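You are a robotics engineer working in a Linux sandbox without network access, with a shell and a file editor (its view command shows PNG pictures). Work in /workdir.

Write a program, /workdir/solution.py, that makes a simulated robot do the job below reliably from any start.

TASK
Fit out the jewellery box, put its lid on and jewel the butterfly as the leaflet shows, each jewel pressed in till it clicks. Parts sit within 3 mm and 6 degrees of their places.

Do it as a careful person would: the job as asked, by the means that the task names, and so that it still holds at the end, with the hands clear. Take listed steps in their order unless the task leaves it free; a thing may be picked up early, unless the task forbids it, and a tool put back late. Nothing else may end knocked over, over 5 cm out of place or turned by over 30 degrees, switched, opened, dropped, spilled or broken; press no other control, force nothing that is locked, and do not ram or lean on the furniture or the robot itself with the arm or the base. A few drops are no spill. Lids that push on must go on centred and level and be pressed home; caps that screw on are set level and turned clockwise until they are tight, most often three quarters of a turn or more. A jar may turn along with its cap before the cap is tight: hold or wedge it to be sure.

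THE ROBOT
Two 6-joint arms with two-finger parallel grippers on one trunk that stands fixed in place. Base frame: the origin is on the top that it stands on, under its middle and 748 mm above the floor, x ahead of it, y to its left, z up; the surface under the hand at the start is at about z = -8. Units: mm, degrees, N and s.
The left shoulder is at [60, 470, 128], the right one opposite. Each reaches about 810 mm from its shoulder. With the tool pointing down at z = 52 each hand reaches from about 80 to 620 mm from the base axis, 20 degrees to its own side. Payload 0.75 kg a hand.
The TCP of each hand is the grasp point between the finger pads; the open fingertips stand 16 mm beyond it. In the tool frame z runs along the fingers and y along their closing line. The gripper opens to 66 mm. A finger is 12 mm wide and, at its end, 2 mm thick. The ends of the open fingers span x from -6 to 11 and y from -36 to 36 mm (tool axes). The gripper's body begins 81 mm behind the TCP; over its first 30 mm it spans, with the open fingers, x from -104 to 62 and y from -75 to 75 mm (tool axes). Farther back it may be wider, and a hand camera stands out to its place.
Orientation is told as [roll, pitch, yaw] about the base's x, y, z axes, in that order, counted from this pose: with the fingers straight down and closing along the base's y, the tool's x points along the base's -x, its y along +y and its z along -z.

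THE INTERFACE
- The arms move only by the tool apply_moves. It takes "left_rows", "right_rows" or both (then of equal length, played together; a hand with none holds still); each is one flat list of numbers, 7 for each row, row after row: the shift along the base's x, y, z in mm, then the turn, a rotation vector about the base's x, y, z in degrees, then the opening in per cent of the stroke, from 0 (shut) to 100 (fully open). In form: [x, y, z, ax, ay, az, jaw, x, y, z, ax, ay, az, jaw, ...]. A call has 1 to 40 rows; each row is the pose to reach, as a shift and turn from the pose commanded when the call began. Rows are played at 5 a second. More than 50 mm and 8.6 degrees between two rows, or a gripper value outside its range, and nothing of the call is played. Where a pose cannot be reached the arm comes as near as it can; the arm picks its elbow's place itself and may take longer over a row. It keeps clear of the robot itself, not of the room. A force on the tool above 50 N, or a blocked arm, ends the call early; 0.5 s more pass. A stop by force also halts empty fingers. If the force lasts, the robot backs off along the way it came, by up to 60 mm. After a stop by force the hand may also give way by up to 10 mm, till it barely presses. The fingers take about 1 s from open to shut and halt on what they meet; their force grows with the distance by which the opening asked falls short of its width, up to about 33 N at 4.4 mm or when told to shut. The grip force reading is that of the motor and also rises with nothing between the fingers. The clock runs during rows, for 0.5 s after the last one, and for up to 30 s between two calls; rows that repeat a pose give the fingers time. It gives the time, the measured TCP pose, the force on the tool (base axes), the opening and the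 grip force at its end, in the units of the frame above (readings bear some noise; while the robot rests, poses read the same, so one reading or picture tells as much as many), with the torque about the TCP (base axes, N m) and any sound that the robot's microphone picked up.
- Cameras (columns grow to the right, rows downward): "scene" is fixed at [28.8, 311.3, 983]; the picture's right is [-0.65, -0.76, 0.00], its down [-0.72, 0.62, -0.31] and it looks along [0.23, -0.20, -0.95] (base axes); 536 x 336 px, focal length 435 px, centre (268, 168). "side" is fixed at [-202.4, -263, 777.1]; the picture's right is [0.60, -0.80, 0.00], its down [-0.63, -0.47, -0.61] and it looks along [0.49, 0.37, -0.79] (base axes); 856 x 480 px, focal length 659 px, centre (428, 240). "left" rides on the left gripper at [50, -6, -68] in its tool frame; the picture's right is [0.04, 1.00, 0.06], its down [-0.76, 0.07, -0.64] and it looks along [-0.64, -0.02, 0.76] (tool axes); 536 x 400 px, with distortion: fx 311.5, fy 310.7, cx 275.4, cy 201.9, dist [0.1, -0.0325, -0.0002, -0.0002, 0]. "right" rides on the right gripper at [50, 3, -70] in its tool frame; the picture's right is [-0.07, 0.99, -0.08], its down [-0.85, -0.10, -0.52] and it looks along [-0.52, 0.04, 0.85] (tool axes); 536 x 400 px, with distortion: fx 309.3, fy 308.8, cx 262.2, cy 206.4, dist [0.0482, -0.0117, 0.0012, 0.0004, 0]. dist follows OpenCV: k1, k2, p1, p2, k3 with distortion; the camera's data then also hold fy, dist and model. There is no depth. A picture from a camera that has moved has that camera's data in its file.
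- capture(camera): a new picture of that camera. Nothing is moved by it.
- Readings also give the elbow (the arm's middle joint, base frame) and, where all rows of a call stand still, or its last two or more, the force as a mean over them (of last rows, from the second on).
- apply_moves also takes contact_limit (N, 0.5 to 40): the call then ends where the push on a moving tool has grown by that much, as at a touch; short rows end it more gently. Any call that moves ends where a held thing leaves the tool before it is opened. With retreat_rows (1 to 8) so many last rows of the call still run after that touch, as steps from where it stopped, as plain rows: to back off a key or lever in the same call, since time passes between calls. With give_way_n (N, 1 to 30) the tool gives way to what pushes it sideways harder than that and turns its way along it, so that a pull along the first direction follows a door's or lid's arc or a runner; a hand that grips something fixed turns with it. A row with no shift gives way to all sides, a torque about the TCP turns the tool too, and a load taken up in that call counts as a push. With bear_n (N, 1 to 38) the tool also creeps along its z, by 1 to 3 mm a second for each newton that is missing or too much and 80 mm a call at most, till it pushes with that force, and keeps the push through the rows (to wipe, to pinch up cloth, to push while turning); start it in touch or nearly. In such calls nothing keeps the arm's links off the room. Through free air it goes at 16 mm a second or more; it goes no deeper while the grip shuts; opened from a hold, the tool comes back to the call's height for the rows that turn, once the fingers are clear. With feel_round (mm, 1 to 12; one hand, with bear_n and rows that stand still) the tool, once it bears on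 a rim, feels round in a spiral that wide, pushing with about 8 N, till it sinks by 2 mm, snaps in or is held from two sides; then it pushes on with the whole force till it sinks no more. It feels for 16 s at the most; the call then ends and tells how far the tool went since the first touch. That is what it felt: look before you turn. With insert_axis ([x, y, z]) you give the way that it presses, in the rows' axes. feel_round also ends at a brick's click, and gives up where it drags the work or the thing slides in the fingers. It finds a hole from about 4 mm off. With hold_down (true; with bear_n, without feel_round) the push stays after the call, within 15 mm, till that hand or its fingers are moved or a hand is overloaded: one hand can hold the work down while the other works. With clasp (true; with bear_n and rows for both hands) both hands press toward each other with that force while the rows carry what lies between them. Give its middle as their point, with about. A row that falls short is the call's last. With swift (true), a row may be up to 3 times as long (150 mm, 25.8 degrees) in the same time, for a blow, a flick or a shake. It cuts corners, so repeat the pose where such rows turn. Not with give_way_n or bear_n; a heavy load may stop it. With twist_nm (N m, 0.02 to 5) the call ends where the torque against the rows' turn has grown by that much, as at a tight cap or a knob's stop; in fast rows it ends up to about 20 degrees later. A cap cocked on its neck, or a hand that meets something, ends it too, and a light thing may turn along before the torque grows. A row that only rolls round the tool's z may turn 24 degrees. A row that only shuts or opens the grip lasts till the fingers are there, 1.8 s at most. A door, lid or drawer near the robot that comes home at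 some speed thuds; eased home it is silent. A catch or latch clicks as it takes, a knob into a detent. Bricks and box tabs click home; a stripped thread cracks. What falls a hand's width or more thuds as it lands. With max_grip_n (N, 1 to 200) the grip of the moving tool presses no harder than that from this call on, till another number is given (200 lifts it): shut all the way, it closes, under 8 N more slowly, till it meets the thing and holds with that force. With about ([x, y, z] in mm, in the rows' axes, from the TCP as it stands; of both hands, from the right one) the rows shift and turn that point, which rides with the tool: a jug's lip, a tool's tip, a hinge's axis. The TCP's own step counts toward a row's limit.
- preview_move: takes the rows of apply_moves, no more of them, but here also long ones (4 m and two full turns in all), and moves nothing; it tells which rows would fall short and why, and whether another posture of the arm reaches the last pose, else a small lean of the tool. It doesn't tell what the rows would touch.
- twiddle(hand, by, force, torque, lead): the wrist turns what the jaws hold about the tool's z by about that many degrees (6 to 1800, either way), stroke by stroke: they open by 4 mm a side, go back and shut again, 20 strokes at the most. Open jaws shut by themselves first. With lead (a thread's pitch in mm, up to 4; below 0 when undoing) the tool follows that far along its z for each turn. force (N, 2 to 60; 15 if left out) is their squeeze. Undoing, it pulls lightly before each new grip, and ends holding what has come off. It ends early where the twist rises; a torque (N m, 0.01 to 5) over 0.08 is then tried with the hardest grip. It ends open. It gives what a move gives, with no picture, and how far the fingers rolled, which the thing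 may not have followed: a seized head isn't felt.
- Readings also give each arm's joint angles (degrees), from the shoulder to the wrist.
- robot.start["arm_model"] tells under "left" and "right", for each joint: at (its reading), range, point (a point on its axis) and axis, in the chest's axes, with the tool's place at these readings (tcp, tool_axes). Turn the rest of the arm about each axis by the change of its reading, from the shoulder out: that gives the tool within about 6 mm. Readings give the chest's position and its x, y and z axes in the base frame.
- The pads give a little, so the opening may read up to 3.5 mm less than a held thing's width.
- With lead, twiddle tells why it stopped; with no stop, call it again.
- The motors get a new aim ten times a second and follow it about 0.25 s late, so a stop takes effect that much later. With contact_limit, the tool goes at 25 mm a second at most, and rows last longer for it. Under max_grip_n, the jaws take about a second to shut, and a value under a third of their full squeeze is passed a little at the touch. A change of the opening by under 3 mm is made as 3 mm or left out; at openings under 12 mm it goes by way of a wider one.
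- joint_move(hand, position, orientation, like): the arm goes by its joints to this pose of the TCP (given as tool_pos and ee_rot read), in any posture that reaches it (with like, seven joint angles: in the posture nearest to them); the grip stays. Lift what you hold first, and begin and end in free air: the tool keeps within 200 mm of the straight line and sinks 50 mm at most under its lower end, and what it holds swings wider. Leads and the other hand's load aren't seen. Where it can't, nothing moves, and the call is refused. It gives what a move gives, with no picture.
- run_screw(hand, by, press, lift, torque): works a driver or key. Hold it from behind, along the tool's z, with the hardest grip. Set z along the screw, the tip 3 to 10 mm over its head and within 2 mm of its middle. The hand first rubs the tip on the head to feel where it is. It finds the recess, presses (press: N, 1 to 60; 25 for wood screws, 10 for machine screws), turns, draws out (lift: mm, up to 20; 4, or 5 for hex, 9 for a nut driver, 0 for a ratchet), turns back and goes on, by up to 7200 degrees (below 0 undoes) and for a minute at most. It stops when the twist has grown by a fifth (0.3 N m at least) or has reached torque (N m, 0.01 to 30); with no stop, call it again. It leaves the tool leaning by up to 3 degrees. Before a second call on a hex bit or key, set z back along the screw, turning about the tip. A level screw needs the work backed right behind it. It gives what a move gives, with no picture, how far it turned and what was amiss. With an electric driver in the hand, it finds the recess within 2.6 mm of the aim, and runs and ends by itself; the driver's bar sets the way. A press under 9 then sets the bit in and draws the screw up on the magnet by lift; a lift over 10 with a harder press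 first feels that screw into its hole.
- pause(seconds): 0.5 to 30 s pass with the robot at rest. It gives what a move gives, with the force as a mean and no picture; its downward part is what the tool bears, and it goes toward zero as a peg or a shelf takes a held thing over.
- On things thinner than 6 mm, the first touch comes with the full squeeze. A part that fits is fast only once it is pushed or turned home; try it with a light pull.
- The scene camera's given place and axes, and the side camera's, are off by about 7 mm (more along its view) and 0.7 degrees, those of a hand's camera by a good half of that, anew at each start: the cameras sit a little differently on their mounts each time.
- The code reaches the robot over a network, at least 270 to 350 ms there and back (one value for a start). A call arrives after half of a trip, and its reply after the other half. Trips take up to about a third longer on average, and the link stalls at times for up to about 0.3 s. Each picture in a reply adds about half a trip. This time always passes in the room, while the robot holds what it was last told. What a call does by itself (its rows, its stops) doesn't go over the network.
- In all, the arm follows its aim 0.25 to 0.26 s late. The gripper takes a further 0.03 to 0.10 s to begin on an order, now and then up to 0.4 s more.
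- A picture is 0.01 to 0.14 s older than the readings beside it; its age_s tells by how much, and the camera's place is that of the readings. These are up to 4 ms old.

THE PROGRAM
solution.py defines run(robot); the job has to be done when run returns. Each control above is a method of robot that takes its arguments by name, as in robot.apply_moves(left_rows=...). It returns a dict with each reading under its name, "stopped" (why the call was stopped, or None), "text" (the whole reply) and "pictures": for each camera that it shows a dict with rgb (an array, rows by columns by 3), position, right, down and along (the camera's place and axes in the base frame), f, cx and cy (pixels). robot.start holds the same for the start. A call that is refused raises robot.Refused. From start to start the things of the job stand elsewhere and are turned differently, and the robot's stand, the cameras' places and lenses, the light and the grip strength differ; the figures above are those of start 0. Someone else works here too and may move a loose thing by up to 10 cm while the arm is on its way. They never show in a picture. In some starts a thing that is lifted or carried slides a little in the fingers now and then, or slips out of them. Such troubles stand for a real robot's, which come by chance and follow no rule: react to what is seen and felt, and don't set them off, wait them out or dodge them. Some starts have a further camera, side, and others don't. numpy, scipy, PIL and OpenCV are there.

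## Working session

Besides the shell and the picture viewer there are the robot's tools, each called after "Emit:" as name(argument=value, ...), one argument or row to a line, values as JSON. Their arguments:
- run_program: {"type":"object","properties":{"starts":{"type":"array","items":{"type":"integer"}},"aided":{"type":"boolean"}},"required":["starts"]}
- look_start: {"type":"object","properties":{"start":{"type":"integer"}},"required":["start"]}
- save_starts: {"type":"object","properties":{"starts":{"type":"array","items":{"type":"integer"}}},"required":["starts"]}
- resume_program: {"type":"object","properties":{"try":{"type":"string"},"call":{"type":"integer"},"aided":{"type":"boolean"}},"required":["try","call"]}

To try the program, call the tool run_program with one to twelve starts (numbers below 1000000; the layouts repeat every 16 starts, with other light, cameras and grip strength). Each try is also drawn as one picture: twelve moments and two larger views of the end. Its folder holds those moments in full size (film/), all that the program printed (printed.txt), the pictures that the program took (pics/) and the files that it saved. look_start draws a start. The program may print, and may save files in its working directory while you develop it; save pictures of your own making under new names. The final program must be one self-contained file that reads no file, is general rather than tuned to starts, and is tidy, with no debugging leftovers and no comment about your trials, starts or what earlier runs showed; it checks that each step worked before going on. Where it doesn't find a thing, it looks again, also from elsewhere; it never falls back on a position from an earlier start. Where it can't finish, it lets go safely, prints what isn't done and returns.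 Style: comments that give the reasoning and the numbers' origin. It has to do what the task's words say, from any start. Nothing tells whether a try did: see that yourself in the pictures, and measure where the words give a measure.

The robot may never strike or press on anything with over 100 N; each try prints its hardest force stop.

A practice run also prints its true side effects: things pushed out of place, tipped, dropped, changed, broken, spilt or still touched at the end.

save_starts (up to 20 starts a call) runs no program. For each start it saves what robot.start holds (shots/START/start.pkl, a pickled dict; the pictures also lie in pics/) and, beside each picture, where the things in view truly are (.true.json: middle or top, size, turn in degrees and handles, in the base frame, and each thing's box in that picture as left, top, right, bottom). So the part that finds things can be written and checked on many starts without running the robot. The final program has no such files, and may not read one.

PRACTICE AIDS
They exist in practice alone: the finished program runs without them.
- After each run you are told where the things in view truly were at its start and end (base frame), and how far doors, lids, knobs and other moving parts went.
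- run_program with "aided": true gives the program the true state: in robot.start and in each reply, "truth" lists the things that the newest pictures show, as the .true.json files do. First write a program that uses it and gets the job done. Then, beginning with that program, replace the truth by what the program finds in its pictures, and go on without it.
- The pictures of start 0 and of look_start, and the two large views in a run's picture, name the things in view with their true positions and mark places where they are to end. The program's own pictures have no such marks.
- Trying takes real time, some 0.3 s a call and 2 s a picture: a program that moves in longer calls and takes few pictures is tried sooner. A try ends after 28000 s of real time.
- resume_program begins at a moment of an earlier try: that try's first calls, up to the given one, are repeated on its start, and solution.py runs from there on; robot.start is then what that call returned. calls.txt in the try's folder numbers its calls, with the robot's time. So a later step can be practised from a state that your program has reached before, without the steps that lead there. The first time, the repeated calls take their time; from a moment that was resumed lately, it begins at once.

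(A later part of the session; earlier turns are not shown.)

Emit:
run_program(
  starts=[74,90,67,85,87,89,91,92,94,97,102,106],
  aided=true,
)

```text
start 74: the program ran to its end; ended at 2960 s after 1268 calls; force stops 0; side effects: none; picture: runs/024_start74/film.png
truly, at the start (base frame, mm): walnut jewellery box middle [213.0, 184.0, 24.0], turned -85.0 degrees; butterfly lid middle [285.0, 423.0, 18.0], turned -106.0 degrees; long divider middle [294.0, -85.0, 24.0], turned 86.0 degrees; short divider middle [326.0, -44.0, 24.0], turned 88.0 degrees; short divider middle [356.0, -45.0, 24.0], turned 88.0 degrees; purple ring pad middle [332.0, -142.0, 26.0], turned -178.0 degrees; large teal jewel middle [167.0, 32.0, 10.0], turned -16.0 degrees; large teal jewel middle [296.0, 49.0, 10.0], turned -174.0 degrees; small pink jewel middle [280.0, -227.0, 9.0], turned 153.0 degrees; small pink jewel middle [250.0, 39.0, 9.0], turned -36.0 degrees; small blue jewel middle [247.0, -125.0, 14.0], turned -124.0 degrees; small blue jewel middle [206.0, -81.0, 14.0], turned -5.0 degrees; large purple jewel middle [203.0, -165.0, 15.0], turned 110.0 degrees; large purple jewel middle [250.0, -41.0, 15.0], turned 21.0 degrees; small teal jewel middle [208.0, -39.0, 14.0], turned 71.0 degrees; small teal jewel middle [245.0, -167.0, 14.0], turned -23.0 degrees
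truly, at the end (base frame, mm): walnut jewellery box middle [213.0, 184.0, 24.0], turned -85.0 degrees; butterfly lid middle [213.0, 184.0, 62.0], turned -84.0 degrees; long divider middle [213.0, 183.0, 23.0], turned -85.0 degrees; short divider middle [211.0, 212.0, 23.0], turned -175.0 degrees; short divider middle [216.0, 154.0, 23.0], turned -175.0 degrees; purple ring pad middle [183.0, 179.0, 25.0], turned -87.0 degrees; large teal jewel middle [245.0, 249.0, 64.0], turned 64.0 degrees; large teal jewel middle [257.0, 126.0, 64.0], turned 56.0 degrees; small pink jewel middle [230.0, 216.0, 63.0], turned 66.0 degrees; small pink jewel middle [236.0, 156.0, 63.0], turned -31.0 degrees; small blue jewel middle [217.0, 243.0, 63.0], turned 172.0 degrees; small blue jewel middle [229.0, 127.0, 63.0], turned 150.0 degrees; large purple jewel middle [184.0, 131.0, 64.0], turned -31.0 degrees; large purple jewel middle [174.0, 230.0, 64.0], turned -48.0 degrees; small teal jewel middle [200.0, 157.0, 63.0], turned 106.0 degrees; small teal jewel middle [195.0, 208.0, 63.0], turned 47.0 degrees
done 15 calls 1268 cpu 232

start 90: the program ran to its end; ended at 2091 s after 940 calls; force stops 0; side effects: none; picture: runs/024_start90/film.png
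truly, at the start (base frame, mm): walnut jewellery box middle [213.0, 184.0, 24.0], turned -85.0 degrees; butterfly lid middle [285.0, 423.0, 18.0], turned -106.0 degrees; long divider middle [294.0, -84.0, 24.0], turned 86.0 degrees; short divider middle [326.0, -44.0, 24.0], turned 88.0 degrees; short divider middle [356.0, -45.0, 24.0], turned 88.0 degrees; purple ring pad middle [332.0, -142.0, 26.0], turned -178.0 degrees; large teal jewel middle [167.0, 32.0, 10.0], turned -16.0 degrees; large teal jewel middle [296.0, 49.0, 10.0], turned -174.0 degrees; small pink jewel middle [282.0, -195.0, 8.0], turned -146.0 degrees; small pink jewel middle [250.0, 39.0, 9.0], turned -36.0 degrees; small blue jewel middle [247.0, -125.0, 14.0], turned -124.0 degrees; small blue jewel middle [206.0, -81.0, 14.0], turned -5.0 degrees; large purple jewel middle [203.0, -165.0, 15.0], turned 110.0 degrees; large purple jewel middle [250.0, -41.0, 15.0], turned 21.0 degrees; small teal jewel middle [208.0, -39.0, 14.0], turned 71.0 degrees; small teal jewel middle [245.0, -167.0, 14.0], turned -23.0 degrees
truly, at the end (base frame, mm): walnut jewellery box middle [212.0, 185.0, 24.0], turned -85.0 degrees; butterfly lid middle [212.0, 184.0, 62.0], turned -85.0 degrees; long divider middle [212.0, 185.0, 23.0], turned -85.0 degrees; short divider middle [209.0, 214.0, 23.0], turned 5.0 degrees; short divider middle [215.0, 156.0, 23.0], turned -175.0 degrees; purple ring pad middle [184.0, 184.0, 25.0], turned -84.0 degrees; large teal jewel middle [244.0, 249.0, 64.0], turned 3.0 degrees; large teal jewel middle [256.0, 126.0, 64.0], turned -64.0 degrees; small pink jewel middle [229.0, 216.0, 63.0], turned -18.0 degrees; small pink jewel middle [235.0, 156.0, 63.0], turned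 -62.0 degrees; small blue jewel middle [217.0, 243.0, 63.0], turned 111.0 degrees; small blue jewel middle [228.0, 127.0, 63.0], turned 135.0 degrees; large purple jewel middle [183.0, 131.0, 64.0], turned 149.0 degrees; large purple jewel middle [174.0, 231.0, 64.0], turned -125.0 degrees; small teal jewel middle [199.0, 157.0, 63.0], turned 76.0 degrees; small teal jewel middle [194.0, 209.0, 63.0], turned -134.0 degrees
done 15 calls 940 cpu 111

start 67: the program ran to its end; ended at 2109 s after 866 calls; force stops 0; side effects: none; picture: runs/024_start67/film.png
truly, at the start (base frame, mm): walnut jewellery box middle [291.0, 21.0, 19.0], turned -154.0 degrees; butterfly lid middle [212.0, 249.0, 12.0], turned -12.0 degrees; long divider middle [323.0, -256.0, 19.0], turned 95.0 degrees; short divider middle [349.0, -211.0, 19.0], turned 95.0 degrees; short divider middle [378.0, -209.0, 19.0], turned 95.0 degrees; purple ring pad middle [377.0, -304.0, 21.0], turned 97.0 degrees; large teal jewel middle [229.0, -129.0, 4.0], turned 102.0 degrees; large teal jewel middle [277.0, -260.0, 9.0], turned -87.0 degrees; small pink jewel middle [231.0, -223.0, 9.0], turned 17.0 degrees; small pink jewel middle [239.0, -306.0, 9.0], turned 93.0 degrees; small blue jewel middle [269.0, -177.0, 9.0], turned 46.0 degrees; small blue jewel middle [285.0, -344.0, 9.0], turned 178.0 degrees; large purple jewel middle [243.0, -348.0, 9.0], turned 152.0 degrees; large purple jewel middle [273.0, -219.0, 9.0], turned 146.0 degrees; small teal jewel middle [281.0, -302.0, 9.0], turned 4.0 degrees; small teal jewel middle [235.0, -264.0, 9.0], turned 104.0 degrees
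truly, at the end (base frame, mm): walnut jewellery box middle [291.0, 22.0, 19.0], turned -154.0 degrees; butterfly lid middle [292.0, 22.0, 56.0], turned -154.0 degrees; long divider middle [291.0, 22.0, 18.0], turned 26.0 degrees; short divider middle [265.0, 9.0, 18.0], turned -64.0 degrees; short divider middle [317.0, 34.0, 18.0], turned 116.0 degrees; purple ring pad middle [278.0, 49.0, 19.0], turned 28.0 degrees; large teal jewel middle [253.0, -39.0, 58.0], turned -158.0 degrees; large teal jewel middle [364.0, 15.0, 58.0], turned -151.0 degrees; small pink jewel middle [328.0, 17.0, 58.0], turned -62.0 degrees; small pink jewel middle [274.0, -9.0, 58.0], turned -47.0 degrees; small blue jewel middle [244.0, -12.0, 58.0], turned 117.0 degrees; small blue jewel middle [348.0, 39.0, 58.0], turned 69.0 degrees; large purple jewel middle [322.0, 75.0, 58.0], turned 179.0 degrees; large purple jewel middle [232.0, 31.0, 58.0], turned -8.0 degrees; small teal jewel middle [261.0, 25.0, 58.0], turned 59.0 degrees; small teal jewel middle [308.0, 48.0, 58.0], turned -20.0 degrees
the short divider has shifted in the fingers; looking again
done 15 calls 866 cpu 102

start 85: the program ran to its end; ended at 1820 s after 809 calls; force stops 0; side effects: none; picture: runs/024_start85/film.png
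truly, at the start (base frame, mm): walnut jewellery box middle [219.0, 3.0, 16.0], turned 91.0 degrees; butterfly lid middle [222.0, 268.0, 10.0], turned -76.0 degrees; long divider middle [295.0, -300.0, 16.0], turned 85.0 degrees; short divider middle [328.0, -260.0, 16.0], turned 85.0 degrees; short divider middle [348.0, -263.0, 16.0], turned 86.0 degrees; purple ring pad middle [344.0, -388.0, 18.0], turned 41.0 degrees; large teal jewel middle [211.0, -176.0, 1.0], turned 92.0 degrees; large teal jewel middle [249.0, -296.0, 7.0], turned -151.0 degrees; small pink jewel middle [203.0, -334.0, 6.0], turned 103.0 degrees; small pink jewel middle [293.0, -156.0, 1.0], turned -77.0 degrees; small blue jewel middle [207.0, -292.0, 6.0], turned 124.0 degrees; small blue jewel middle [242.0, -379.0, 6.0], turned -168.0 degrees; large purple jewel middle [200.0, -376.0, 7.0], turned 13.0 degrees; large purple jewel middle [252.0, -254.0, 7.0], turned 44.0 degrees; small teal jewel middle [211.0, -250.0, 6.0], turned 167.0 degrees; small teal jewel middle [245.0, -337.0, 6.0], turned 80.0 degrees
truly, at the end (base frame, mm): walnut jewellery box middle [219.0, 5.0, 16.0], turned 91.0 degrees; butterfly lid middle [220.0, 6.0, 54.0], turned 91.0 degrees; long divider middle [219.0, 5.0, 15.0], turned 91.0 degrees; short divider middle [218.0, 34.0, 15.0], turned 2.0 degrees; short divider middle [220.0, -23.0, 15.0], turned -179.0 degrees; purple ring pad middle [248.0, 7.0, 17.0], turned -90.0 degrees; large teal jewel middle [184.0, -57.0, 56.0], turned -131.0 degrees; large teal jewel middle [181.0, 67.0, 56.0], turned -89.0 degrees; small pink jewel middle [201.0, -25.0, 55.0], turned -16.0 degrees; small pink jewel middle [200.0, 35.0, 55.0], turned -106.0 degrees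; small blue jewel middle [212.0, -52.0, 55.0], turned -9.0 degrees; small blue jewel middle [209.0, 64.0, 55.0], turned -91.0 degrees; large purple jewel middle [255.0, -43.0, 56.0], turned 180.0 degrees; large purple jewel middle [253.0, 57.0, 56.0], turned -164.0 degrees; small teal jewel middle [237.0, -20.0, 55.0], turned 18.0 degrees; small teal jewel middle [236.0, 32.0, 55.0], turned 112.0 degrees
done 15 calls 809 cpu 98

start 87: the program ran to its end; ended at 2132 s after 919 calls; force stops 2, the hardest at 71 N; side effects: none; picture: runs/024_start87/film.png
truly, at the start (base frame, mm): walnut jewellery box middle [297.0, 223.0, 20.0], turned 91.0 degrees; butterfly lid middle [263.0, 436.0, 13.0], turned -168.0 degrees; long divider middle [274.0, -89.0, 20.0], turned 95.0 degrees; short divider middle [300.0, -44.0, 20.0], turned 95.0 degrees; short divider middle [330.0, -42.0, 20.0], turned 95.0 degrees; purple ring pad middle [352.0, -182.0, 21.0], turned 48.0 degrees; large teal jewel middle [193.0, -180.0, 10.0], turned -32.0 degrees; large teal jewel middle [228.0, -93.0, 10.0], turned -164.0 degrees; small pink jewel middle [186.0, -97.0, 10.0], turned -144.0 degrees; small pink jewel middle [309.0, 54.0, 4.0], turned -131.0 degrees; small blue jewel middle [203.0, 45.0, 4.0], turned 141.0 degrees; small blue jewel middle [231.0, -135.0, 10.0], turned -140.0 degrees; large purple jewel middle [178.0, -13.0, 10.0], turned 166.0 degrees; large purple jewel middle [163.0, 37.0, 5.0], turned -177.0 degrees; small teal jewel middle [190.0, -139.0, 10.0], turned -64.0 degrees; small teal jewel middle [235.0, -177.0, 10.0], turned 41.0 degrees
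truly, at the end (base frame, mm): walnut jewellery box middle [298.0, 222.0, 20.0], turned 90.0 degrees; butterfly lid middle [299.0, 221.0, 57.0], turned 90.0 degrees; long divider middle [298.0, 222.0, 19.0], turned -90.0 degrees; short divider middle [298.0, 192.0, 19.0], turned -180.0 degrees; short divider middle [298.0, 251.0, 19.0], turned 0.0 degrees; purple ring pad middle [327.0, 223.0, 20.0], turned -90.0 degrees; large teal jewel middle [193.0, -180.0, 10.0], turned -32.0 degrees; large teal jewel middle [228.0, -93.0, 10.0], turned -164.0 degrees; small pink jewel middle [279.0, 191.0, 59.0], turned -39.0 degrees; small pink jewel middle [279.0, 251.0, 59.0], turned 94.0 degrees; small blue jewel middle [203.0, 45.0, 4.0], turned 141.0 degrees; small blue jewel middle [231.0, -135.0, 10.0], turned -140.0 degrees; large purple jewel middle [179.0, -13.0, 10.0], turned 166.0 degrees; large purple jewel middle [163.0, 37.0, 5.0], turned -177.0 degrees; small teal jewel middle [315.0, 247.0, 59.0], turned 92.0 degrees; small teal jewel middle [316.0, 371.0, 3.0], turned 112.0 degrees
the lid has swivelled in the fingers; looking again
the lid is no longer where it was; looking again
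the jewel does not go in; looking again
the fingers met something on their way to the jewel; looking again
the left arm fell short: stopped in row 8 (left hand): the force on the tool passed its limit at 54 N (the readings are from after the stop); the commanded pose is now the measured one; looking again
the fingers met something on their way to the jewel; looking again
the fingers met something on their way to the jewel; looking again
the fingers met something on their way to the jewel; looking again
the left arm fell short: stopped in row 6 (left hand): the force on the tool passed its limit at 71 N (the readings are from after the stop); the commanded pose is now the measured one; looking again
the fingers met something on their way to the jewel; looking again
the fingers met something on their way to the jewel; looking again
done 7 calls 919 cpu 104

start 89: the program ran to its end; ended at 1922 s after 838 calls; force stops 0; side effects: none; picture: runs/024_start89/film.png
truly, at the start (base frame, mm): walnut jewellery box middle [348.0, 143.0, 18.0], turned -179.0 degrees; butterfly lid middle [345.0, 353.0, 11.0], turned 56.0 degrees; long divider middle [332.0, -59.0, 18.0], turned 86.0 degrees; short divider middle [365.0, -19.0, 18.0], turned 86.0 degrees; short divider middle [407.0, -16.0, 18.0], turned 85.0 degrees; purple ring pad middle [374.0, -128.0, 20.0], turned 63.0 degrees; large teal jewel middle [289.0, -14.0, 9.0], turned 126.0 degrees; large teal jewel middle [286.0, -56.0, 9.0], turned 59.0 degrees; small pink jewel middle [212.0, -118.0, 2.0], turned -156.0 degrees; small pink jewel middle [284.0, -98.0, 8.0], turned 144.0 degrees; small blue jewel middle [244.0, -53.0, 8.0], turned 3.0 degrees; small blue jewel middle [343.0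, -194.0, 3.0], turned -178.0 degrees; large purple jewel middle [239.0, -137.0, 9.0], turned 164.0 degrees; large purple jewel middle [250.0, 30.0, 9.0], turned -175.0 degrees; small teal jewel middle [292.0, 28.0, 8.0], turned 17.0 degrees; small teal jewel middle [247.0, -11.0, 8.0], turned -35.0 degrees
truly, at the end (base frame, mm): walnut jewellery box middle [346.0, 145.0, 18.0], turned -179.0 degrees; butterfly lid middle [346.0, 145.0, 55.0], turned -179.0 degrees; long divider middle [346.0, 145.0, 17.0], turned -179.0 degrees; short divider middle [318.0, 144.0, 17.0], turned 91.0 degrees; short divider middle [375.0, 145.0, 17.0], turned 91.0 degrees; purple ring pad middle [346.0, 175.0, 18.0], turned -179.0 degrees; large teal jewel middle [409.0, 108.0, 58.0], turned -68.0 degrees; large teal jewel middle [285.0, 106.0, 58.0], turned 166.0 degrees; small pink jewel middle [377.0, 126.0, 57.0], turned 150.0 degrees; small pink jewel middle [317.0, 125.0, 57.0], turned -154.0 degrees; small blue jewel middle [404.0, 136.0, 57.0], turned -161.0 degrees; small blue jewel middle [288.0, 134.0, 57.0], turned 19.0 degrees; large purple jewel middle [396.0, 180.0, 58.0], turned 60.0 degrees; large purple jewel middle [296.0, 178.0, 58.0], turned -159.0 degrees; small teal jewel middle [320.0, 161.0, 57.0], turned 49.0 degrees; small teal jewel middle [372.0, 162.0, 57.0], turned 177.0 degrees
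done 15 calls 838 cpu 100

start 91: the program ran to its end; ended at 2865 s after 1157 calls; force stops 0; side effects: none; picture: runs/024_start91/film.png
truly, at the start (base frame, mm): walnut jewellery box middle [350.0, 194.0, 23.0], turned -16.0 degrees; butterfly lid middle [276.0, 440.0, 17.0], turned 79.0 degrees; long divider middle [328.0, -57.0, 24.0], turned 88.0 degrees; short divider middle [361.0, -17.0, 24.0], turned 86.0 degrees; short divider middle [391.0, -19.0, 24.0], turned 86.0 degrees; purple ring pad middle [370.0, -126.0, 25.0], turned 166.0 degrees; large teal jewel middle [285.0, -12.0, 14.0], turned 66.0 degrees; large teal jewel middle [282.0, -54.0, 14.0], turned -81.0 degrees; small pink jewel middle [238.0, -93.0, 13.0], turned -73.0 degrees; small pink jewel middle [374.0, 73.0, 8.0], turned -131.0 degrees; small blue jewel middle [243.0, -10.0, 13.0], turned -13.0 degrees; small blue jewel middle [277.0, -138.0, 13.0], turned 98.0 degrees; large purple jewel middle [235.0, -135.0, 14.0], turned -158.0 degrees; large purple jewel middle [246.0, 32.0, 14.0], turned -60.0 degrees; small teal jewel middle [280.0, -96.0, 13.0], turned 105.0 degrees; small teal jewel middle [240.0, -52.0, 13.0], turned -87.0 degrees
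truly, at the end (base frame, mm): walnut jewellery box middle [350.0, 193.0, 23.0], turned -16.0 degrees; butterfly lid middle [351.0, 193.0, 61.0], turned -16.0 degrees; long divider middle [350.0, 193.0, 22.0], turned -16.0 degrees; short divider middle [378.0, 185.0, 22.0], turned 74.0 degrees; short divider middle [322.0, 201.0, 22.0], turned -106.0 degrees; purple ring pad middle [343.0, 167.0, 24.0], turned 162.0 degrees; large teal jewel middle [301.0, 247.0, 63.0], turned -128.0 degrees; large teal jewel middle [420.0, 213.0, 63.0], turned -81.0 degrees; small pink jewel middle [385.0, 204.0, 62.0], turned 166.0 degrees; small pink jewel middle [327.0, 221.0, 62.0], turned -26.0 degrees; small blue jewel middle [409.0, 187.0, 62.0], turned 152.0 degrees; small blue jewel middle [297.0, 219.0, 62.0], turned -66.0 degrees; large purple jewel middle [389.0, 147.0, 63.0], turned -114.0 degrees; large purple jewel middle [293.0, 174.0, 63.0], turned -165.0 degrees; small teal jewel middle [321.0, 185.0, 62.0], turned -165.0 degrees; small teal jewel middle [371.0, 171.0, 62.0], turned -26.0 degrees
done 15 calls 1157 cpu 256

start 92: the program ran to its end; ended at 1750 s after 769 calls; force stops 0; side effects: none; picture: runs/024_start92/film.png
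truly, at the start (base frame, mm): walnut jewellery box middle [266.0, 6.0, 17.0], turned 172.0 degrees; butterfly lid middle [245.0, 264.0, 11.0], turned 120.0 degrees; long divider middle [331.0, -241.0, 17.0], turned 91.0 degrees; short divider middle [360.0, -198.0, 17.0], turned 91.0 degrees; short divider middle [401.0, -206.0, 17.0], turned 90.0 degrees; purple ring pad middle [379.0, -306.0, 19.0], turned 18.0 degrees; large teal jewel middle [241.0, -159.0, 8.0], turned -161.0 degrees; large teal jewel middle [246.0, -327.0, 8.0], turned -145.0 degrees; small pink jewel middle [245.0, -285.0, 7.0], turned -70.0 degrees; small pink jewel middle [283.0, -158.0, 7.0], turned 36.0 degrees; small blue jewel middle [220.0, -114.0, 2.0], turned -27.0 degrees; small blue jewel middle [300.0, -353.0, 2.0], turned -14.0 degrees; large purple jewel middle [285.0, -242.0, 8.0], turned 58.0 degrees; large purple jewel middle [275.0, -114.0, 3.0], turned -162.0 degrees; small teal jewel middle [287.0, -284.0, 7.0], turned 168.0 degrees; small teal jewel middle [390.0, -110.0, 2.0], turned 115.0 degrees
truly, at the end (base frame, mm): walnut jewellery box middle [266.0, 6.0, 17.0], turned 171.0 degrees; butterfly lid middle [266.0, 7.0, 55.0], turned 172.0 degrees; long divider middle [266.0, 6.0, 16.0], turned 172.0 degrees; short divider middle [238.0, 11.0, 16.0], turned 81.0 degrees; short divider middle [295.0, 3.0, 16.0], turned -98.0 degrees; purple ring pad middle [269.0, 35.0, 18.0], turned -9.0 degrees; large teal jewel middle [199.0, -22.0, 57.0], turned 10.0 degrees; large teal jewel middle [322.0, -40.0, 57.0], turned 117.0 degrees; small pink jewel middle [293.0, -17.0, 56.0], turned -138.0 degrees; small pink jewel middle [234.0, -9.0, 56.0], turned 179.0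 degrees; small blue jewel middle [207.0, 5.0, 56.0], turned 145.0 degrees; small blue jewel middle [322.0, -11.0, 56.0], turned 53.0 degrees; large purple jewel middle [321.0, 33.0, 57.0], turned 50.0 degrees; large purple jewel middle [222.0, 48.0, 57.0], turned -95.0 degrees; small teal jewel middle [294.0, 19.0, 56.0], turned 116.0 degrees; small teal jewel middle [243.0, 26.0, 56.0], turned 137.0 degrees
done 15 calls 769 cpu 92

start 94: the program ran to its end; ended at 3133 s after 1280 calls; force stops 0; side effects: none; picture: runs/024_start94/film.png
truly, at the start (base frame, mm): walnut jewellery box middle [274.0, 239.0, 22.0], turned -85.0 degrees; butterfly lid middle [312.0, 539.0, 15.0], turned -177.0 degrees; long divider middle [289.0, -22.0, 22.0], turned 84.0 degrees; short divider middle [334.0, 8.0, 22.0], turned 86.0 degrees; short divider middle [353.0, 13.0, 22.0], turned 84.0 degrees; purple ring pad middle [348.0, -122.0, 23.0], turned -148.0 degrees; large teal jewel middle [210.0, 70.0, 12.0], turned -63.0 degrees; large teal jewel middle [243.0, -18.0, 12.0], turned -89.0 degrees; small pink jewel middle [202.0, -13.0, 12.0], turned -6.0 degrees; small pink jewel middle [263.0, 110.0, 7.0], turned -6.0 degrees; small blue jewel middle [239.0, -59.0, 12.0], turned 144.0 degrees; small blue jewel middle [294.0, -135.0, 5.0], turned -112.0 degrees; large purple jewel middle [203.0, -131.0, 7.0], turned -110.0 degrees; large purple jewel middle [248.0, 24.0, 12.0], turned -11.0 degrees; small teal jewel middle [197.0, -55.0, 12.0], turned -147.0 degrees; small teal jewel middle [206.0, 28.0, 12.0], turned 38.0 degrees
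truly, at the end (base frame, mm): walnut jewellery box middle [278.0, 233.0, 22.0], turned -84.0 degrees; butterfly lid middle [278.0, 232.0, 59.0], turned -84.0 degrees; long divider middle [278.0, 232.0, 21.0], turned 96.0 degrees; short divider middle [281.0, 203.0, 21.0], turned -174.0 degrees; short divider middle [275.0, 261.0, 21.0], turned -174.0 degrees; purple ring pad middle [251.0, 229.0, 22.0], turned -84.0 degrees; large teal jewel middle [323.0, 174.0, 61.0], turned 78.0 degrees; large teal jewel middle [310.0, 298.0, 61.0], turned 112.0 degrees; small pink jewel middle [295.0, 264.0, 61.0], turned 91.0 degrees; small pink jewel middle [301.0, 204.0, 61.0], turned 15.0 degrees; small blue jewel middle [294.0, 175.0, 61.0], turned -90.0 degrees; small blue jewel middle [282.0, 291.0, 61.0], turned -1.0 degrees; large purple jewel middle [239.0, 278.0, 61.0], turned -83.0 degrees; large purple jewel middle [250.0, 179.0, 61.0], turned 11.0 degrees; small teal jewel middle [260.0, 256.0, 61.0], turned -36.0 degrees; small teal jewel middle [265.0, 205.0, 61.0], turned -31.0 degrees
the long divider has shifted in the fingers; looking again
the long divider has shifted in the fingers; looking again
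no hand can get at the jewel; looking again
no hand can get at the jewel; looking again
done 15 calls 1280 cpu 264

start 97: the program ran to its end; ended at 2257 s after 960 calls; force stops 0; side effects: none; picture: runs/024_start97/film.png
truly, at the start (base frame, mm): walnut jewellery box middle [312.0, 174.0, 23.0], turned 175.0 degrees; butterfly lid middle [324.0, 387.0, 16.0], turned -46.0 degrees; long divider middle [306.0, -86.0, 23.0], turned 81.0 degrees; short divider middle [356.0, -48.0, 23.0], turned 86.0 degrees; short divider middle [398.0, -56.0, 23.0], turned 86.0 degrees; purple ring pad middle [390.0, -180.0, 25.0], turned -61.0 degrees; large teal jewel middle [281.0, 41.0, 8.0], turned 176.0 degrees; large teal jewel middle [280.0, -42.0, 13.0], turned 167.0 degrees; small pink jewel middle [153.0, -127.0, 7.0], turned 103.0 degrees; small pink jewel middle [327.0, 40.0, 8.0], turned -40.0 degrees; small blue jewel middle [274.0, -126.0, 13.0], turned 117.0 degrees; small blue jewel middle [298.0, -198.0, 8.0], turned 60.0 degrees; large purple jewel middle [248.0, -192.0, 8.0], turned -45.0 degrees; large purple jewel middle [277.0, -84.0, 13.0], turned 27.0 degrees; small teal jewel middle [238.0, -39.0, 13.0], turned 108.0 degrees; small teal jewel middle [414.0, -56.0, 8.0], turned 24.0 degrees
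truly, at the end (base frame, mm): walnut jewellery box middle [312.0, 174.0, 23.0], turned 175.0 degrees; butterfly lid middle [312.0, 173.0, 60.0], turned 176.0 degrees; long divider middle [312.0, 174.0, 22.0], turned 175.0 degrees; short divider middle [341.0, 172.0, 22.0], turned -95.0 degrees; short divider middle [284.0, 176.0, 22.0], turned -95.0 degrees; purple ring pad middle [315.0, 203.0, 23.0], turned -5.0 degrees; large teal jewel middle [371.0, 131.0, 62.0], turned -159.0 degrees; large teal jewel middle [247.0, 140.0, 62.0], turned -107.0 degrees; small pink jewel middle [340.0, 151.0, 62.0], turned -179.0 degrees; small pink jewel middle [281.0, 156.0, 62.0], turned 151.0 degrees; small blue jewel middle [369.0, 159.0, 62.0], turned -112.0 degrees; small blue jewel middle [253.0, 168.0, 62.0], turned -64.0 degrees; large purple jewel middle [364.0, 204.0, 62.0], turned 29.0 degrees; large purple jewel middle [265.0, 211.0, 62.0], turned -128.0 degrees; small teal jewel middle [287.0, 191.0, 62.0], turned -61.0 degrees; small teal jewel middle [339.0, 187.0, 62.0], turned 169.0 degrees
done 15 calls 960 cpu 121

start 102: the program ran to its end; ended at 2573 s after 1068 calls; force stops 0; side effects: none; picture: runs/024_start102/film.png
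truly, at the start (base frame, mm): walnut jewellery box middle [310.0, 168.0, 20.0], turned 152.0 degrees; butterfly lid middle [287.0, 452.0, 13.0], turned -54.0 degrees; long divider middle [309.0, -76.0, 20.0], turned 87.0 degrees; short divider middle [341.0, -36.0, 20.0], turned 87.0 degrees; short divider middle [371.0, -38.0, 20.0], turned 87.0 degrees; purple ring pad middle [357.0, -205.0, 17.0], turned -35.0 degrees; large teal jewel middle [265.0, -32.0, 10.0], turned 88.0 degrees; large teal jewel middle [263.0, -74.0, 10.0], turned 115.0 degrees; small pink jewel middle [261.0, -116.0, 10.0], turned -97.0 degrees; small pink jewel middle [290.0, 55.0, 4.0], turned -116.0 degrees; small blue jewel middle [223.0, -30.0, 10.0], turned -132.0 degrees; small blue jewel middle [262.0, -185.0, 3.0], turned -80.0 degrees; large purple jewel middle [206.0, -185.0, 4.0], turned -167.0 degrees; large purple jewel middle [226.0, 12.0, 10.0], turned -141.0 degrees; small teal jewel middle [219.0, -113.0, 10.0], turned 147.0 degrees; small teal jewel middle [397.0, 52.0, 4.0], turned -180.0 degrees
truly, at the end (base frame, mm): walnut jewellery box middle [311.0, 166.0, 20.0], turned 152.0 degrees; butterfly lid middle [312.0, 165.0, 57.0], turned 152.0 degrees; long divider middle [311.0, 166.0, 19.0], turned 152.0 degrees; short divider middle [337.0, 152.0, 19.0], turned 62.0 degrees; short divider middle [286.0, 180.0, 19.0], turned -118.0 degrees; purple ring pad middle [325.0, 192.0, 20.0], turned -26.0 degrees; large teal jewel middle [349.0, 102.0, 59.0], turned 31.0 degrees; large teal jewel middle [239.0, 160.0, 59.0], turned 177.0 degrees; small pink jewel middle [276.0, 161.0, 59.0], turned 9.0 degrees; small pink jewel middle [329.0, 133.0, 59.0], turned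 -54.0 degrees; small blue jewel middle [256.0, 183.0, 59.0], turned -100.0 degrees; small blue jewel middle [358.0, 129.0, 59.0], turned -167.0 degrees; large purple jewel middle [284.0, 218.0, 59.0], turned -100.0 degrees; large purple jewel middle [372.0, 171.0, 59.0], turned 54.0 degrees; small teal jewel middle [296.0, 191.0, 59.0], turned 161.0 degrees; small teal jewel middle [342.0, 167.0, 59.0], turned 2.0 degrees
the jewel is no longer where it was; looking again
done 15 calls 1068 cpu 214

start 106: the program ran to its end; ended at 2439 s after 1045 calls; force stops 0; side effects: none; picture: runs/024_start106/film.png
truly, at the start (base frame, mm): walnut jewellery box middle [213.0, 184.0, 24.0], turned -85.0 degrees; butterfly lid middle [285.0, 423.0, 18.0], turned -106.0 degrees; long divider middle [294.0, -84.0, 24.0], turned 86.0 degrees; short divider middle [326.0, -44.0, 24.0], turned 88.0 degrees; short divider middle [356.0, -45.0, 24.0], turned 88.0 degrees; purple ring pad middle [332.0, -142.0, 26.0], turned -178.0 degrees; large teal jewel middle [167.0, 32.0, 10.0], turned -16.0 degrees; large teal jewel middle [296.0, 49.0, 10.0], turned -174.0 degrees; small pink jewel middle [281.0, -218.0, 9.0], turned 135.0 degrees; small pink jewel middle [250.0, 39.0, 9.0], turned -36.0 degrees; small blue jewel middle [247.0, -125.0, 14.0], turned -124.0 degrees; small blue jewel middle [206.0, -81.0, 14.0], turned -5.0 degrees; large purple jewel middle [203.0, -165.0, 15.0], turned 110.0 degrees; large purple jewel middle [250.0, -41.0, 15.0], turned 21.0 degrees; small teal jewel middle [208.0, -39.0, 14.0], turned 71.0 degrees; small teal jewel middle [245.0, -167.0, 14.0], turned -23.0 degrees
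truly, at the end (base frame, mm): walnut jewellery box middle [213.0, 184.0, 24.0], turned -85.0 degrees; butterfly lid middle [214.0, 184.0, 62.0], turned -85.0 degrees; long divider middle [213.0, 184.0, 23.0], turned -85.0 degrees; short divider middle [216.0, 155.0, 23.0], turned 5.0 degrees; short divider middle [211.0, 212.0, 23.0], turned -175.0 degrees; purple ring pad middle [184.0, 183.0, 25.0], turned -83.0 degrees; large teal jewel middle [257.0, 125.0, 64.0], turned -12.0 degrees; large teal jewel middle [246.0, 249.0, 64.0], turned -110.0 degrees; small pink jewel middle [231.0, 216.0, 63.0], turned -97.0 degrees; small pink jewel middle [236.0, 156.0, 63.0], turned 178.0 degrees; small blue jewel middle [228.0, 127.0, 63.0], turned 170.0 degrees; small blue jewel middle [219.0, 243.0, 63.0], turned -61.0 degrees; large purple jewel middle [175.0, 231.0, 64.0], turned 173.0 degrees; large purple jewel middle [184.0, 131.0, 64.0], turned -170.0 degrees; small teal jewel middle [200.0, 157.0, 63.0], turned 120.0 degrees; small teal jewel middle [195.0, 209.0, 63.0], turned 31.0 degrees
done 15 calls 1045 cpu 144
```

```bash
cd /workdir && ls runs | tail -15 && cat runs/024_start87/notes.txt | tail -120
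```

```text
023_start85
023_start86
023_start90
024_start102
024_start106
024_start67
024_start74
024_start85
024_start87
024_start89
024_start90
024_start91
024_start92
024_start94
024_start97
550 1288s track jewel 3 True 0.94/45 [-0.   0.3 -0.6  0.   0.   0. ]
552 1291s track jewel 1 True 0.88/52 [ 0.  -0.   0.1  0.   0.  -0. ]
554 1297s lower from [ 0.4 -0.3 -0.5] to [ 0.4 -0.3 -0.5] push 4.90
556 1298s check_hold gap 16.50 0.86/18 [-0.1 -0.1 -0.   0.   0.1 -0. ]  slid [ 0.  -0.1 -1.6] [ 0.   0.1 -0. ] TRUE small tea [ 189 -138   10] y-65 t0
559 1305s check_hold gap 16.50 0.95/21 [ 0.  -0.1 -0.1  0.   0.1 -0. ]  slid [ 0.1 -0.2 -1.7] [ 0.   0.2 -0. ] TRUE small tea [126 -48  29] y-50 t0
564 1314s lower from [ 0.2 -0.1  5.6] to [ 1.3 -0.9 -0.5] push 16.90
572 1337s inspect left True ['small tea'] [130.7 -48.2   4.9] y0 t0 TRUE small tea [127 -47   4] y-50 t0 
572 1337s plan left lean 0 at [ 0.   0.  -1.7] cost 0.00 open 28.00 direct 0.6s
576 1347s track jewel 3 True 0.89/42 [-0.1 -0.2  0.3  0.   0.   0. ]
578 1350s track jewel 1 True 0.85/41 [-0.   0.   0.1  0.  -0.  -0. ]
585 1369s lower from [-0.4 -0.4  1.4] to [-0.4 -0.4  1.4] push 4.00
587 1370s check_hold gap 16.20 0.95/20 [ 0.1  0.1 -0.1  0.   0.4  0. ]  slid [0.2 0.1 0.2] [0.  0.5 0. ] TRUE small tea [127 -46   4] y-50 t0
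590 1381s check_hold gap 16.20 0.90/19 [ 0.  -0.2  0.2 -0.   0.1 -0. ]  slid [ 0.2 -0.1  0.4] [-0.   0.6 -0. ] TRUE small tea [314 249 115] y101 t1
590 1381s track lid 3 True 0.98/59 [ 0.   0.2  0.2  0.   0.  -0.1]
592 1385s check_hold gap 16.20 1.00/21 [ 0.1  0.1  0.2  0.   0.  -0. ]  slid [0.3 0.  0.7] [-0.   0.6 -0. ] TRUE small tea [313 248  75] y101 t1
592 1385s track lid 1 True 1.00/51 [-0.2  0.5 -0.2 -0.  -0.   0.1]
604 1410s heard: snap
604 1410s lower from [-0.6  1.3  9.9] to [ 0.5  0.2 -0.2] push 18.40
606 1413s press push 11.60 off [-0.6 -0.3 -0.2] clicks 1
613 1425s track lid 3 True 0.98/250 [ 0.7 -0.6 -0.2 -0.   0.  -0. ]
613 1425s inspect left FAILED ['small tea'] [317.  248.   58.9] y91 t0 TRUE small tea [313 249  59] y100 t0 off [-0.6 -0.3 -0.2 -0.3  0.2  0. ]
619 1441s inspect right True ['small tea'] [ 238.7 -177.     9.9] y-0 t0 TRUE small tea [ 235 -177   10] y41 t0 
619 1441s plan right lean 0 at [ 0.   0.  -1.7] cost 8.71 open 28.00 VIA TABLE 2.3s
623 1455s track jewel 3 True 0.90/44 [ 0.1 -1.2 -0.5  0.   0.  -0. ]
625 1458s track jewel 1 True 0.97/57 [ 0.1 -0.3  0.1  0.  -0.  -0. ]
627 1464s lower from [-1.3  0.5  0.8] to [-1.3  0.5  0.8] push 2.70
629 1465s check_hold gap 16.20 0.86/18 [ 0.1  0.  -0.  -0.   0.2 -0. ]  slid [1.7 0.  0.3] [-0.   0.4 -0. ] TRUE small tea [ 235 -177   10] y41 t1
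632 1472s check_hold gap 16.20 0.95/20 [ 0.  -0.  -0.2  0.   0.1 -0. ]  slid [ 1.8 -0.   0. ] [ 0.   0.4 -0. ] TRUE small tea [126 -47  31] y56 t1
637 1481s lower from [-0.1  0.1  5.2] to [ 0.4 -0.4 -1. ] push 17.20
645 1504s inspect left True ['small tea'] [130.2 -49.1   4.9] y0 t0 TRUE small tea [126 -47   4] y56 t0 
645 1504s plan left lean 0 at [ 0.   0.  -1.7] cost 0.00 open 28.00 direct 0.5s
649 1514s track jewel 3 True 0.89/42 [-0.2 -0.1  0.3  0.   0.   0. ]
651 1516s track jewel 1 True 0.85/41 [-0.1 -0.1  0.1 -0.  -0.  -0. ]
660 1539s lower from [-0.9 -0.1  2.1] to [-0.3 -1.  -2. ] push 3.20
662 1540s check_hold gap 16.50 0.81/17 [ 0.2  0.1 -0.   0.   0.3  0. ]  slid [ 1.1  0.1 -2.7] [0.  0.5 0. ] TRUE small tea [127 -47   4] y56 t1
665 1552s check_hold gap 16.50 0.86/19 [-0.  -0.1  0.4 -0.  -0.1 -0. ]  slid [ 1.  -0.  -2.3] [-0.   0.5 -0. ] TRUE small tea [316 249 116] y-153 t0
665 1552s track lid 3 True 0.85/50 [-0.   0.3  0.2  0.   0.   0.5]
667 1555s check_hold gap 16.50 0.90/18 [ 0.  -0.  -0.1 -0.   0.1 -0. ]  slid [ 1.1 -0.1 -2.3] [-0.1  0.6 -0. ] TRUE small tea [316 249  78] y-153 t1
667 1555s track lid 1 True 0.94/47 [-0.1 -0.1 -0.1 -0.   0.  -0.2]
678 1580s check_hold gap 16.50 0.90/18 [-0.   0.  -1.1 -0.   0.   0. ]  slid [ 1.1 -0.1 -3.5] [-0.1  0.6 -0. ] TRUE small tea [314 250 115] y-153 t2
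678 1580s track lid 3 True 0.83/54 [ 0.2 -0.6 -0.1 -0.   0.  -0.4]
680 1584s check_hold gap 16.50 0.86/18 [-0.   0.1  1.   0.  -0.1  0. ]  slid [ 1.1  0.1 -2.4] [-0.   0.5  0. ] TRUE small tea [314 249  78] y-153 t2
680 1584s track lid 1 True 0.96/52 [-0.2 -0.1 -0.  -0.   0.  -0. ]
691 1609s check_hold gap 16.50 0.82/18 [-0.1 -0.  -1.4  0.  -0.2 -0. ]  slid [ 1.   0.  -3.8] [-0.   0.4 -0. ] TRUE small tea [315 249 115] y-153 t4
691 1609s track lid 3 True 0.84/53 [ 1.  -0.7 -0.  -0.   0.   0.3]
693 1612s check_hold gap 16.50 0.82/18 [ 0.   0.   0.   0.  -0.1  0. ]  slid [ 1.   0.  -3.8] [-0.   0.3  0. ] TRUE small tea [315 248  78] y-153 t4
693 1612s track lid 1 True 0.93/50 [-0.4  0.1 -0.1 -0.   0.  -0.1]
704 1637s check_hold gap 16.50 0.68/15 [-0.  -0.   0.2  0.  -0.  -0. ]  slid [ 1.   0.  -3.6] [-0.   0.3 -0. ] TRUE small tea [315 249 114] y-153 t9
704 1637s track lid 3 True 0.85/53 [-0.  -0.5  0.3  0.   0.  -0.5]
706 1641s check_hold gap 16.50 0.76/16 [-0.  -0.  -0.1 -0.  -0.1 -0. ]  slid [ 1.   0.  -3.7] [-0.   0.2 -0. ] TRUE small tea [315 248  78] y-153 t9
706 1641s track lid 1 True 0.94/51 [-0.1  0.3  0.   0.  -0.   0.1]
716 1664s lower from [ 1.9  2.1 15.3] to [ 2.3  2.7 15.2] push 24.40
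717 1666s TROUBLE the jewel does not go in
720 1673s check_hold gap 16.50 0.37/7 [-0.1  0.1 -3.3 -0.   0.   0. ] UNSEEN slid [ 1.   0.  -3.7] [-0.   0.2 -0. ] TRUE small tea [317 373  27] y114 t38
723 1679s lower from [1.1 0.5 2.8] to [ 2.  -0.3 -4.2] push 22.90
733 1697s track lid 4 True 0.98/512 [ 0.2  0.1  0.2 -0.   0.   0. ]
733 1697s locate lid [301.9 220.8  55.1] y90 t0 TRUE butterfly [299 222  57] y90 t0
737 1706s inspect left True ['small tea'] [318.1 369.8   3.8] y161 t43 TRUE small tea [316 371   3] y112 t42 
737 1706s plan left lean 0 at [ 0.   0.  -1.7] cost 29.77 open 28.00 direct 0.7s
741 1718s track jewel 3 True 0.98/40 [ 1.4  0.3 -0.3 -0.   0.  -0.1]
743 1721s track jewel 1 True 0.77/34 [ 0.1 -0.2 -0.1 -0.   0.  -0. ]
748 1733s lower from [-4.4  4.3  8.7] to [-2.7  2.3  9.4] push 27.00
748 1733s TROUBLE the fingers met something on their way to the jewel
756 1749s track lid 4 True 0.97/508 [ 0.3  0.1  0.1 -0.   0.   0.1]
756 1749s locate lid [301.6 221.2  55. ] y90 t0 TRUE butterfly [298 222  57] y90 t0
760 1757s inspect left True ['small tea'] [318.2 369.7   4. ] y-160 t42 TRUE small tea [316 371   3] y112 t42 
760 1757s plan left lean 0 at [ 0.   0.  -1.7] cost 27.32 open 28.00 direct 0.7s
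764 1771s track jewel 3 True 0.98/40 [ 1.1  0.1 -0.3 -0.   0.  -0.1]
766 1774s track jewel 1 True 0.79/34 [-0.2  0.  -0.1 -0.   0.  -0. ]
773 1793s STOPPED stopped in row 8 (left hand): the force on the tool passed its limit at 54 N (the readings are from after the stop); the commanded pose is now the measured one ['glide', 'pick', 'carry', 'advance', 'advance', 'work', 'run']
773 1793s TROUBLE the left arm fell short: stopped in row 8 (left hand): the force on the tool passed its limit at 54 N (the readings are from after the stop); the commanded pose is now the measured one
783 1812s track lid 4 True 0.98/519 [ 0.3  0.5 -0.1 -0.   0.   0. ]
783 1812s locate lid [302.1 220.8  54.8] y90 t0 TRUE butterfly [299 222  57] y90 t0
787 1821s inspect left True ['small tea'] [317.8 369.8   3.9] y-160 t42 TRUE small tea [316 371   3] y112 t42 
787 1821s plan left lean 0 at [ 0.   0.  -1.7] cost 24.68 open 28.00 direct 0.7s
791 1834s track jewel 3 True 0.95/39 [ 1.2  0.2 -0.5  0.   0.   0.1]
793 1837s track jewel 1 True 0.80/35 [ 0.2  0.1  0.  -0.   0.  -0. ]
797 1847s lower from [-4.9  2.8  9. ] to [-4.   2.1  9.1] push 23.70
797 1847s TROUBLE the fingers met something on their way to the jewel
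805 1862s track lid 4 True 0.98/511 [ 0.2  0.4  0.1 -0.   0.  -0. ]
805 1862s locate lid [302.1 220.5  55. ] y90 t0 TRUE butterfly [299 222  57] y90 t0
809 1871s inspect left True ['small tea'] [318.2 370.1   3.8] y-180 t43 TRUE small tea [316 371   3] y112 t42 
809 1871s plan left lean 0 at [ 0.   0.  -1.7] cost 28.49 open 28.00 direct 0.7s
813 1885s track jewel 3 True 0.93/38 [ 0.9 -0.1 -0.3 -0.   0.  -0. ]
815 1888s track jewel 1 True 0.77/33 [ 0.3  0.1  0.  -0.   0.  -0. ]
819 1897s lower from [-4.5  3.7  9.1] to [-3.8  3.1  9.1] push 19.60
819 1897s TROUBLE the fingers met something on their way to the jewel
827 1912s track lid 4 True 0.98/513 [-0.2 -0.2  0.1 -0.   0.  -0. ]
827 1912s locate lid [302.1 220.1  54.9] y90 t0 TRUE butterfly [299 221  57] y90 t0
831 1922s inspect left True ['small tea'] [318.1 369.7   3.9] y-160 t42 TRUE small tea [316 371   3] y112 t42 
831 1922s plan left lean 0 at [ 0.   0.  -1.7] cost 24.96 open 28.00 direct 0.7s
835 1935s track jewel 3 True 0.90/37 [ 0.9  0.3 -0.3  0.   0.   0.1]
837 1938s track jewel 1 True 0.84/36 [ 0.3 -0.2  0.  -0.   0.  -0. ]
845 1958s lower from [-3.   3.6  7.9] to [-2.4  3.7  6.6] push 23.70
845 1958s TROUBLE the fingers met something on their way to the jewel
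853 1973s track lid 4 True 0.98/516 [ 0.1 -0.1  0.1 -0.  -0.   0. ]
853 1973s locate lid [302.1 220.   55. ] y90 t0 TRUE butterfly [299 221  57] y90 t0
857 1982s inspect left True ['small tea'] [317.7 369.6   3.8] y-180 t43 TRUE small tea [316 371   3] y112 t42 
857 1982s plan left lean 0 at [ 0.   0.  -1.7] cost 25.87 open 28.00 direct 0.8s
861 1996s track jewel 3 True 0.95/39 [ 1.6  0.  -0.5 -0.   0.  -0. ]
863 1999s track jewel 1 True 0.77/33 [ 0.3  0.2  0.  -0.   0.  -0. ]
867 2009s STOPPED stopped in row 6 (left hand): the force on the tool passed its limit at 71 N (the readings are from after the stop); the commanded pose is now the measured one ['glide', 'lower', 'pick', 'carry', 'advance', 'advance', 'work']
867 2009s TROUBLE the left arm fell short: stopped in row 6 (left hand): the force on the tool passed its limit at 71 N (the readings are from after the stop); the commanded pose is now the measured one
877 2028s track lid 4 True 0.98/513 [-0.   0.3  0.1 -0.   0.   0. ]
877 2028s locate lid [302.3 220.3  54.9] y90 t0 TRUE butterfly [299 221  57] y90 t0
881 2037s inspect left True ['small tea'] [318.  369.7   3.9] y-160 t42 TRUE small tea [316 371   3] y112 t42 
881 2037s plan left lean 0 at [ 0.   0.  -1.7] cost 24.41 open 28.00 direct 0.8s
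885 2050s track jewel 3 True 0.88/36 [ 1.1  0.1 -0.3 -0.   0.   0.1]
887 2054s track jewel 1 True 0.79/34 [ 0.3  0.1 -0.  -0.   0.  -0. ]
892 2066s lower from [-4.4  4.2  8.5] to [-3.2  4.5  6.3] push 19.90
892 2066s TROUBLE the fingers met something on their way to the jewel
900 2081s track lid 4 True 0.97/513 [ 0.1  0.1 -0.  -0.   0.  -0. ]
900 2081s locate lid [302.5 220.2  54.8] y90 t0 TRUE butterfly [299 221  57] y90 t0
904 2090s inspect left True ['small tea'] [317.9 370.2   4. ] y-160 t42 TRUE small tea [316 371   3] y112 t42 
904 2090s plan left lean 0 at [ 0.   0.  -1.7] cost 23.05 open 28.00 direct 0.7s
908 2104s track jewel 3 True 0.88/36 [ 0.6 -0.3 -0.3 -0.   0.  -0. ]
910 2107s track jewel 1 True 0.79/34 [ 0.4  0.1 -0.1 -0.   0.  -0. ]
917 2124s lower from [-4.6  4.1  7.7] to [-4.6  3.9  7.2] push 20.40
917 2124s TROUBLE the fingers met something on their way to the jewel
919 2132s MARK end
```

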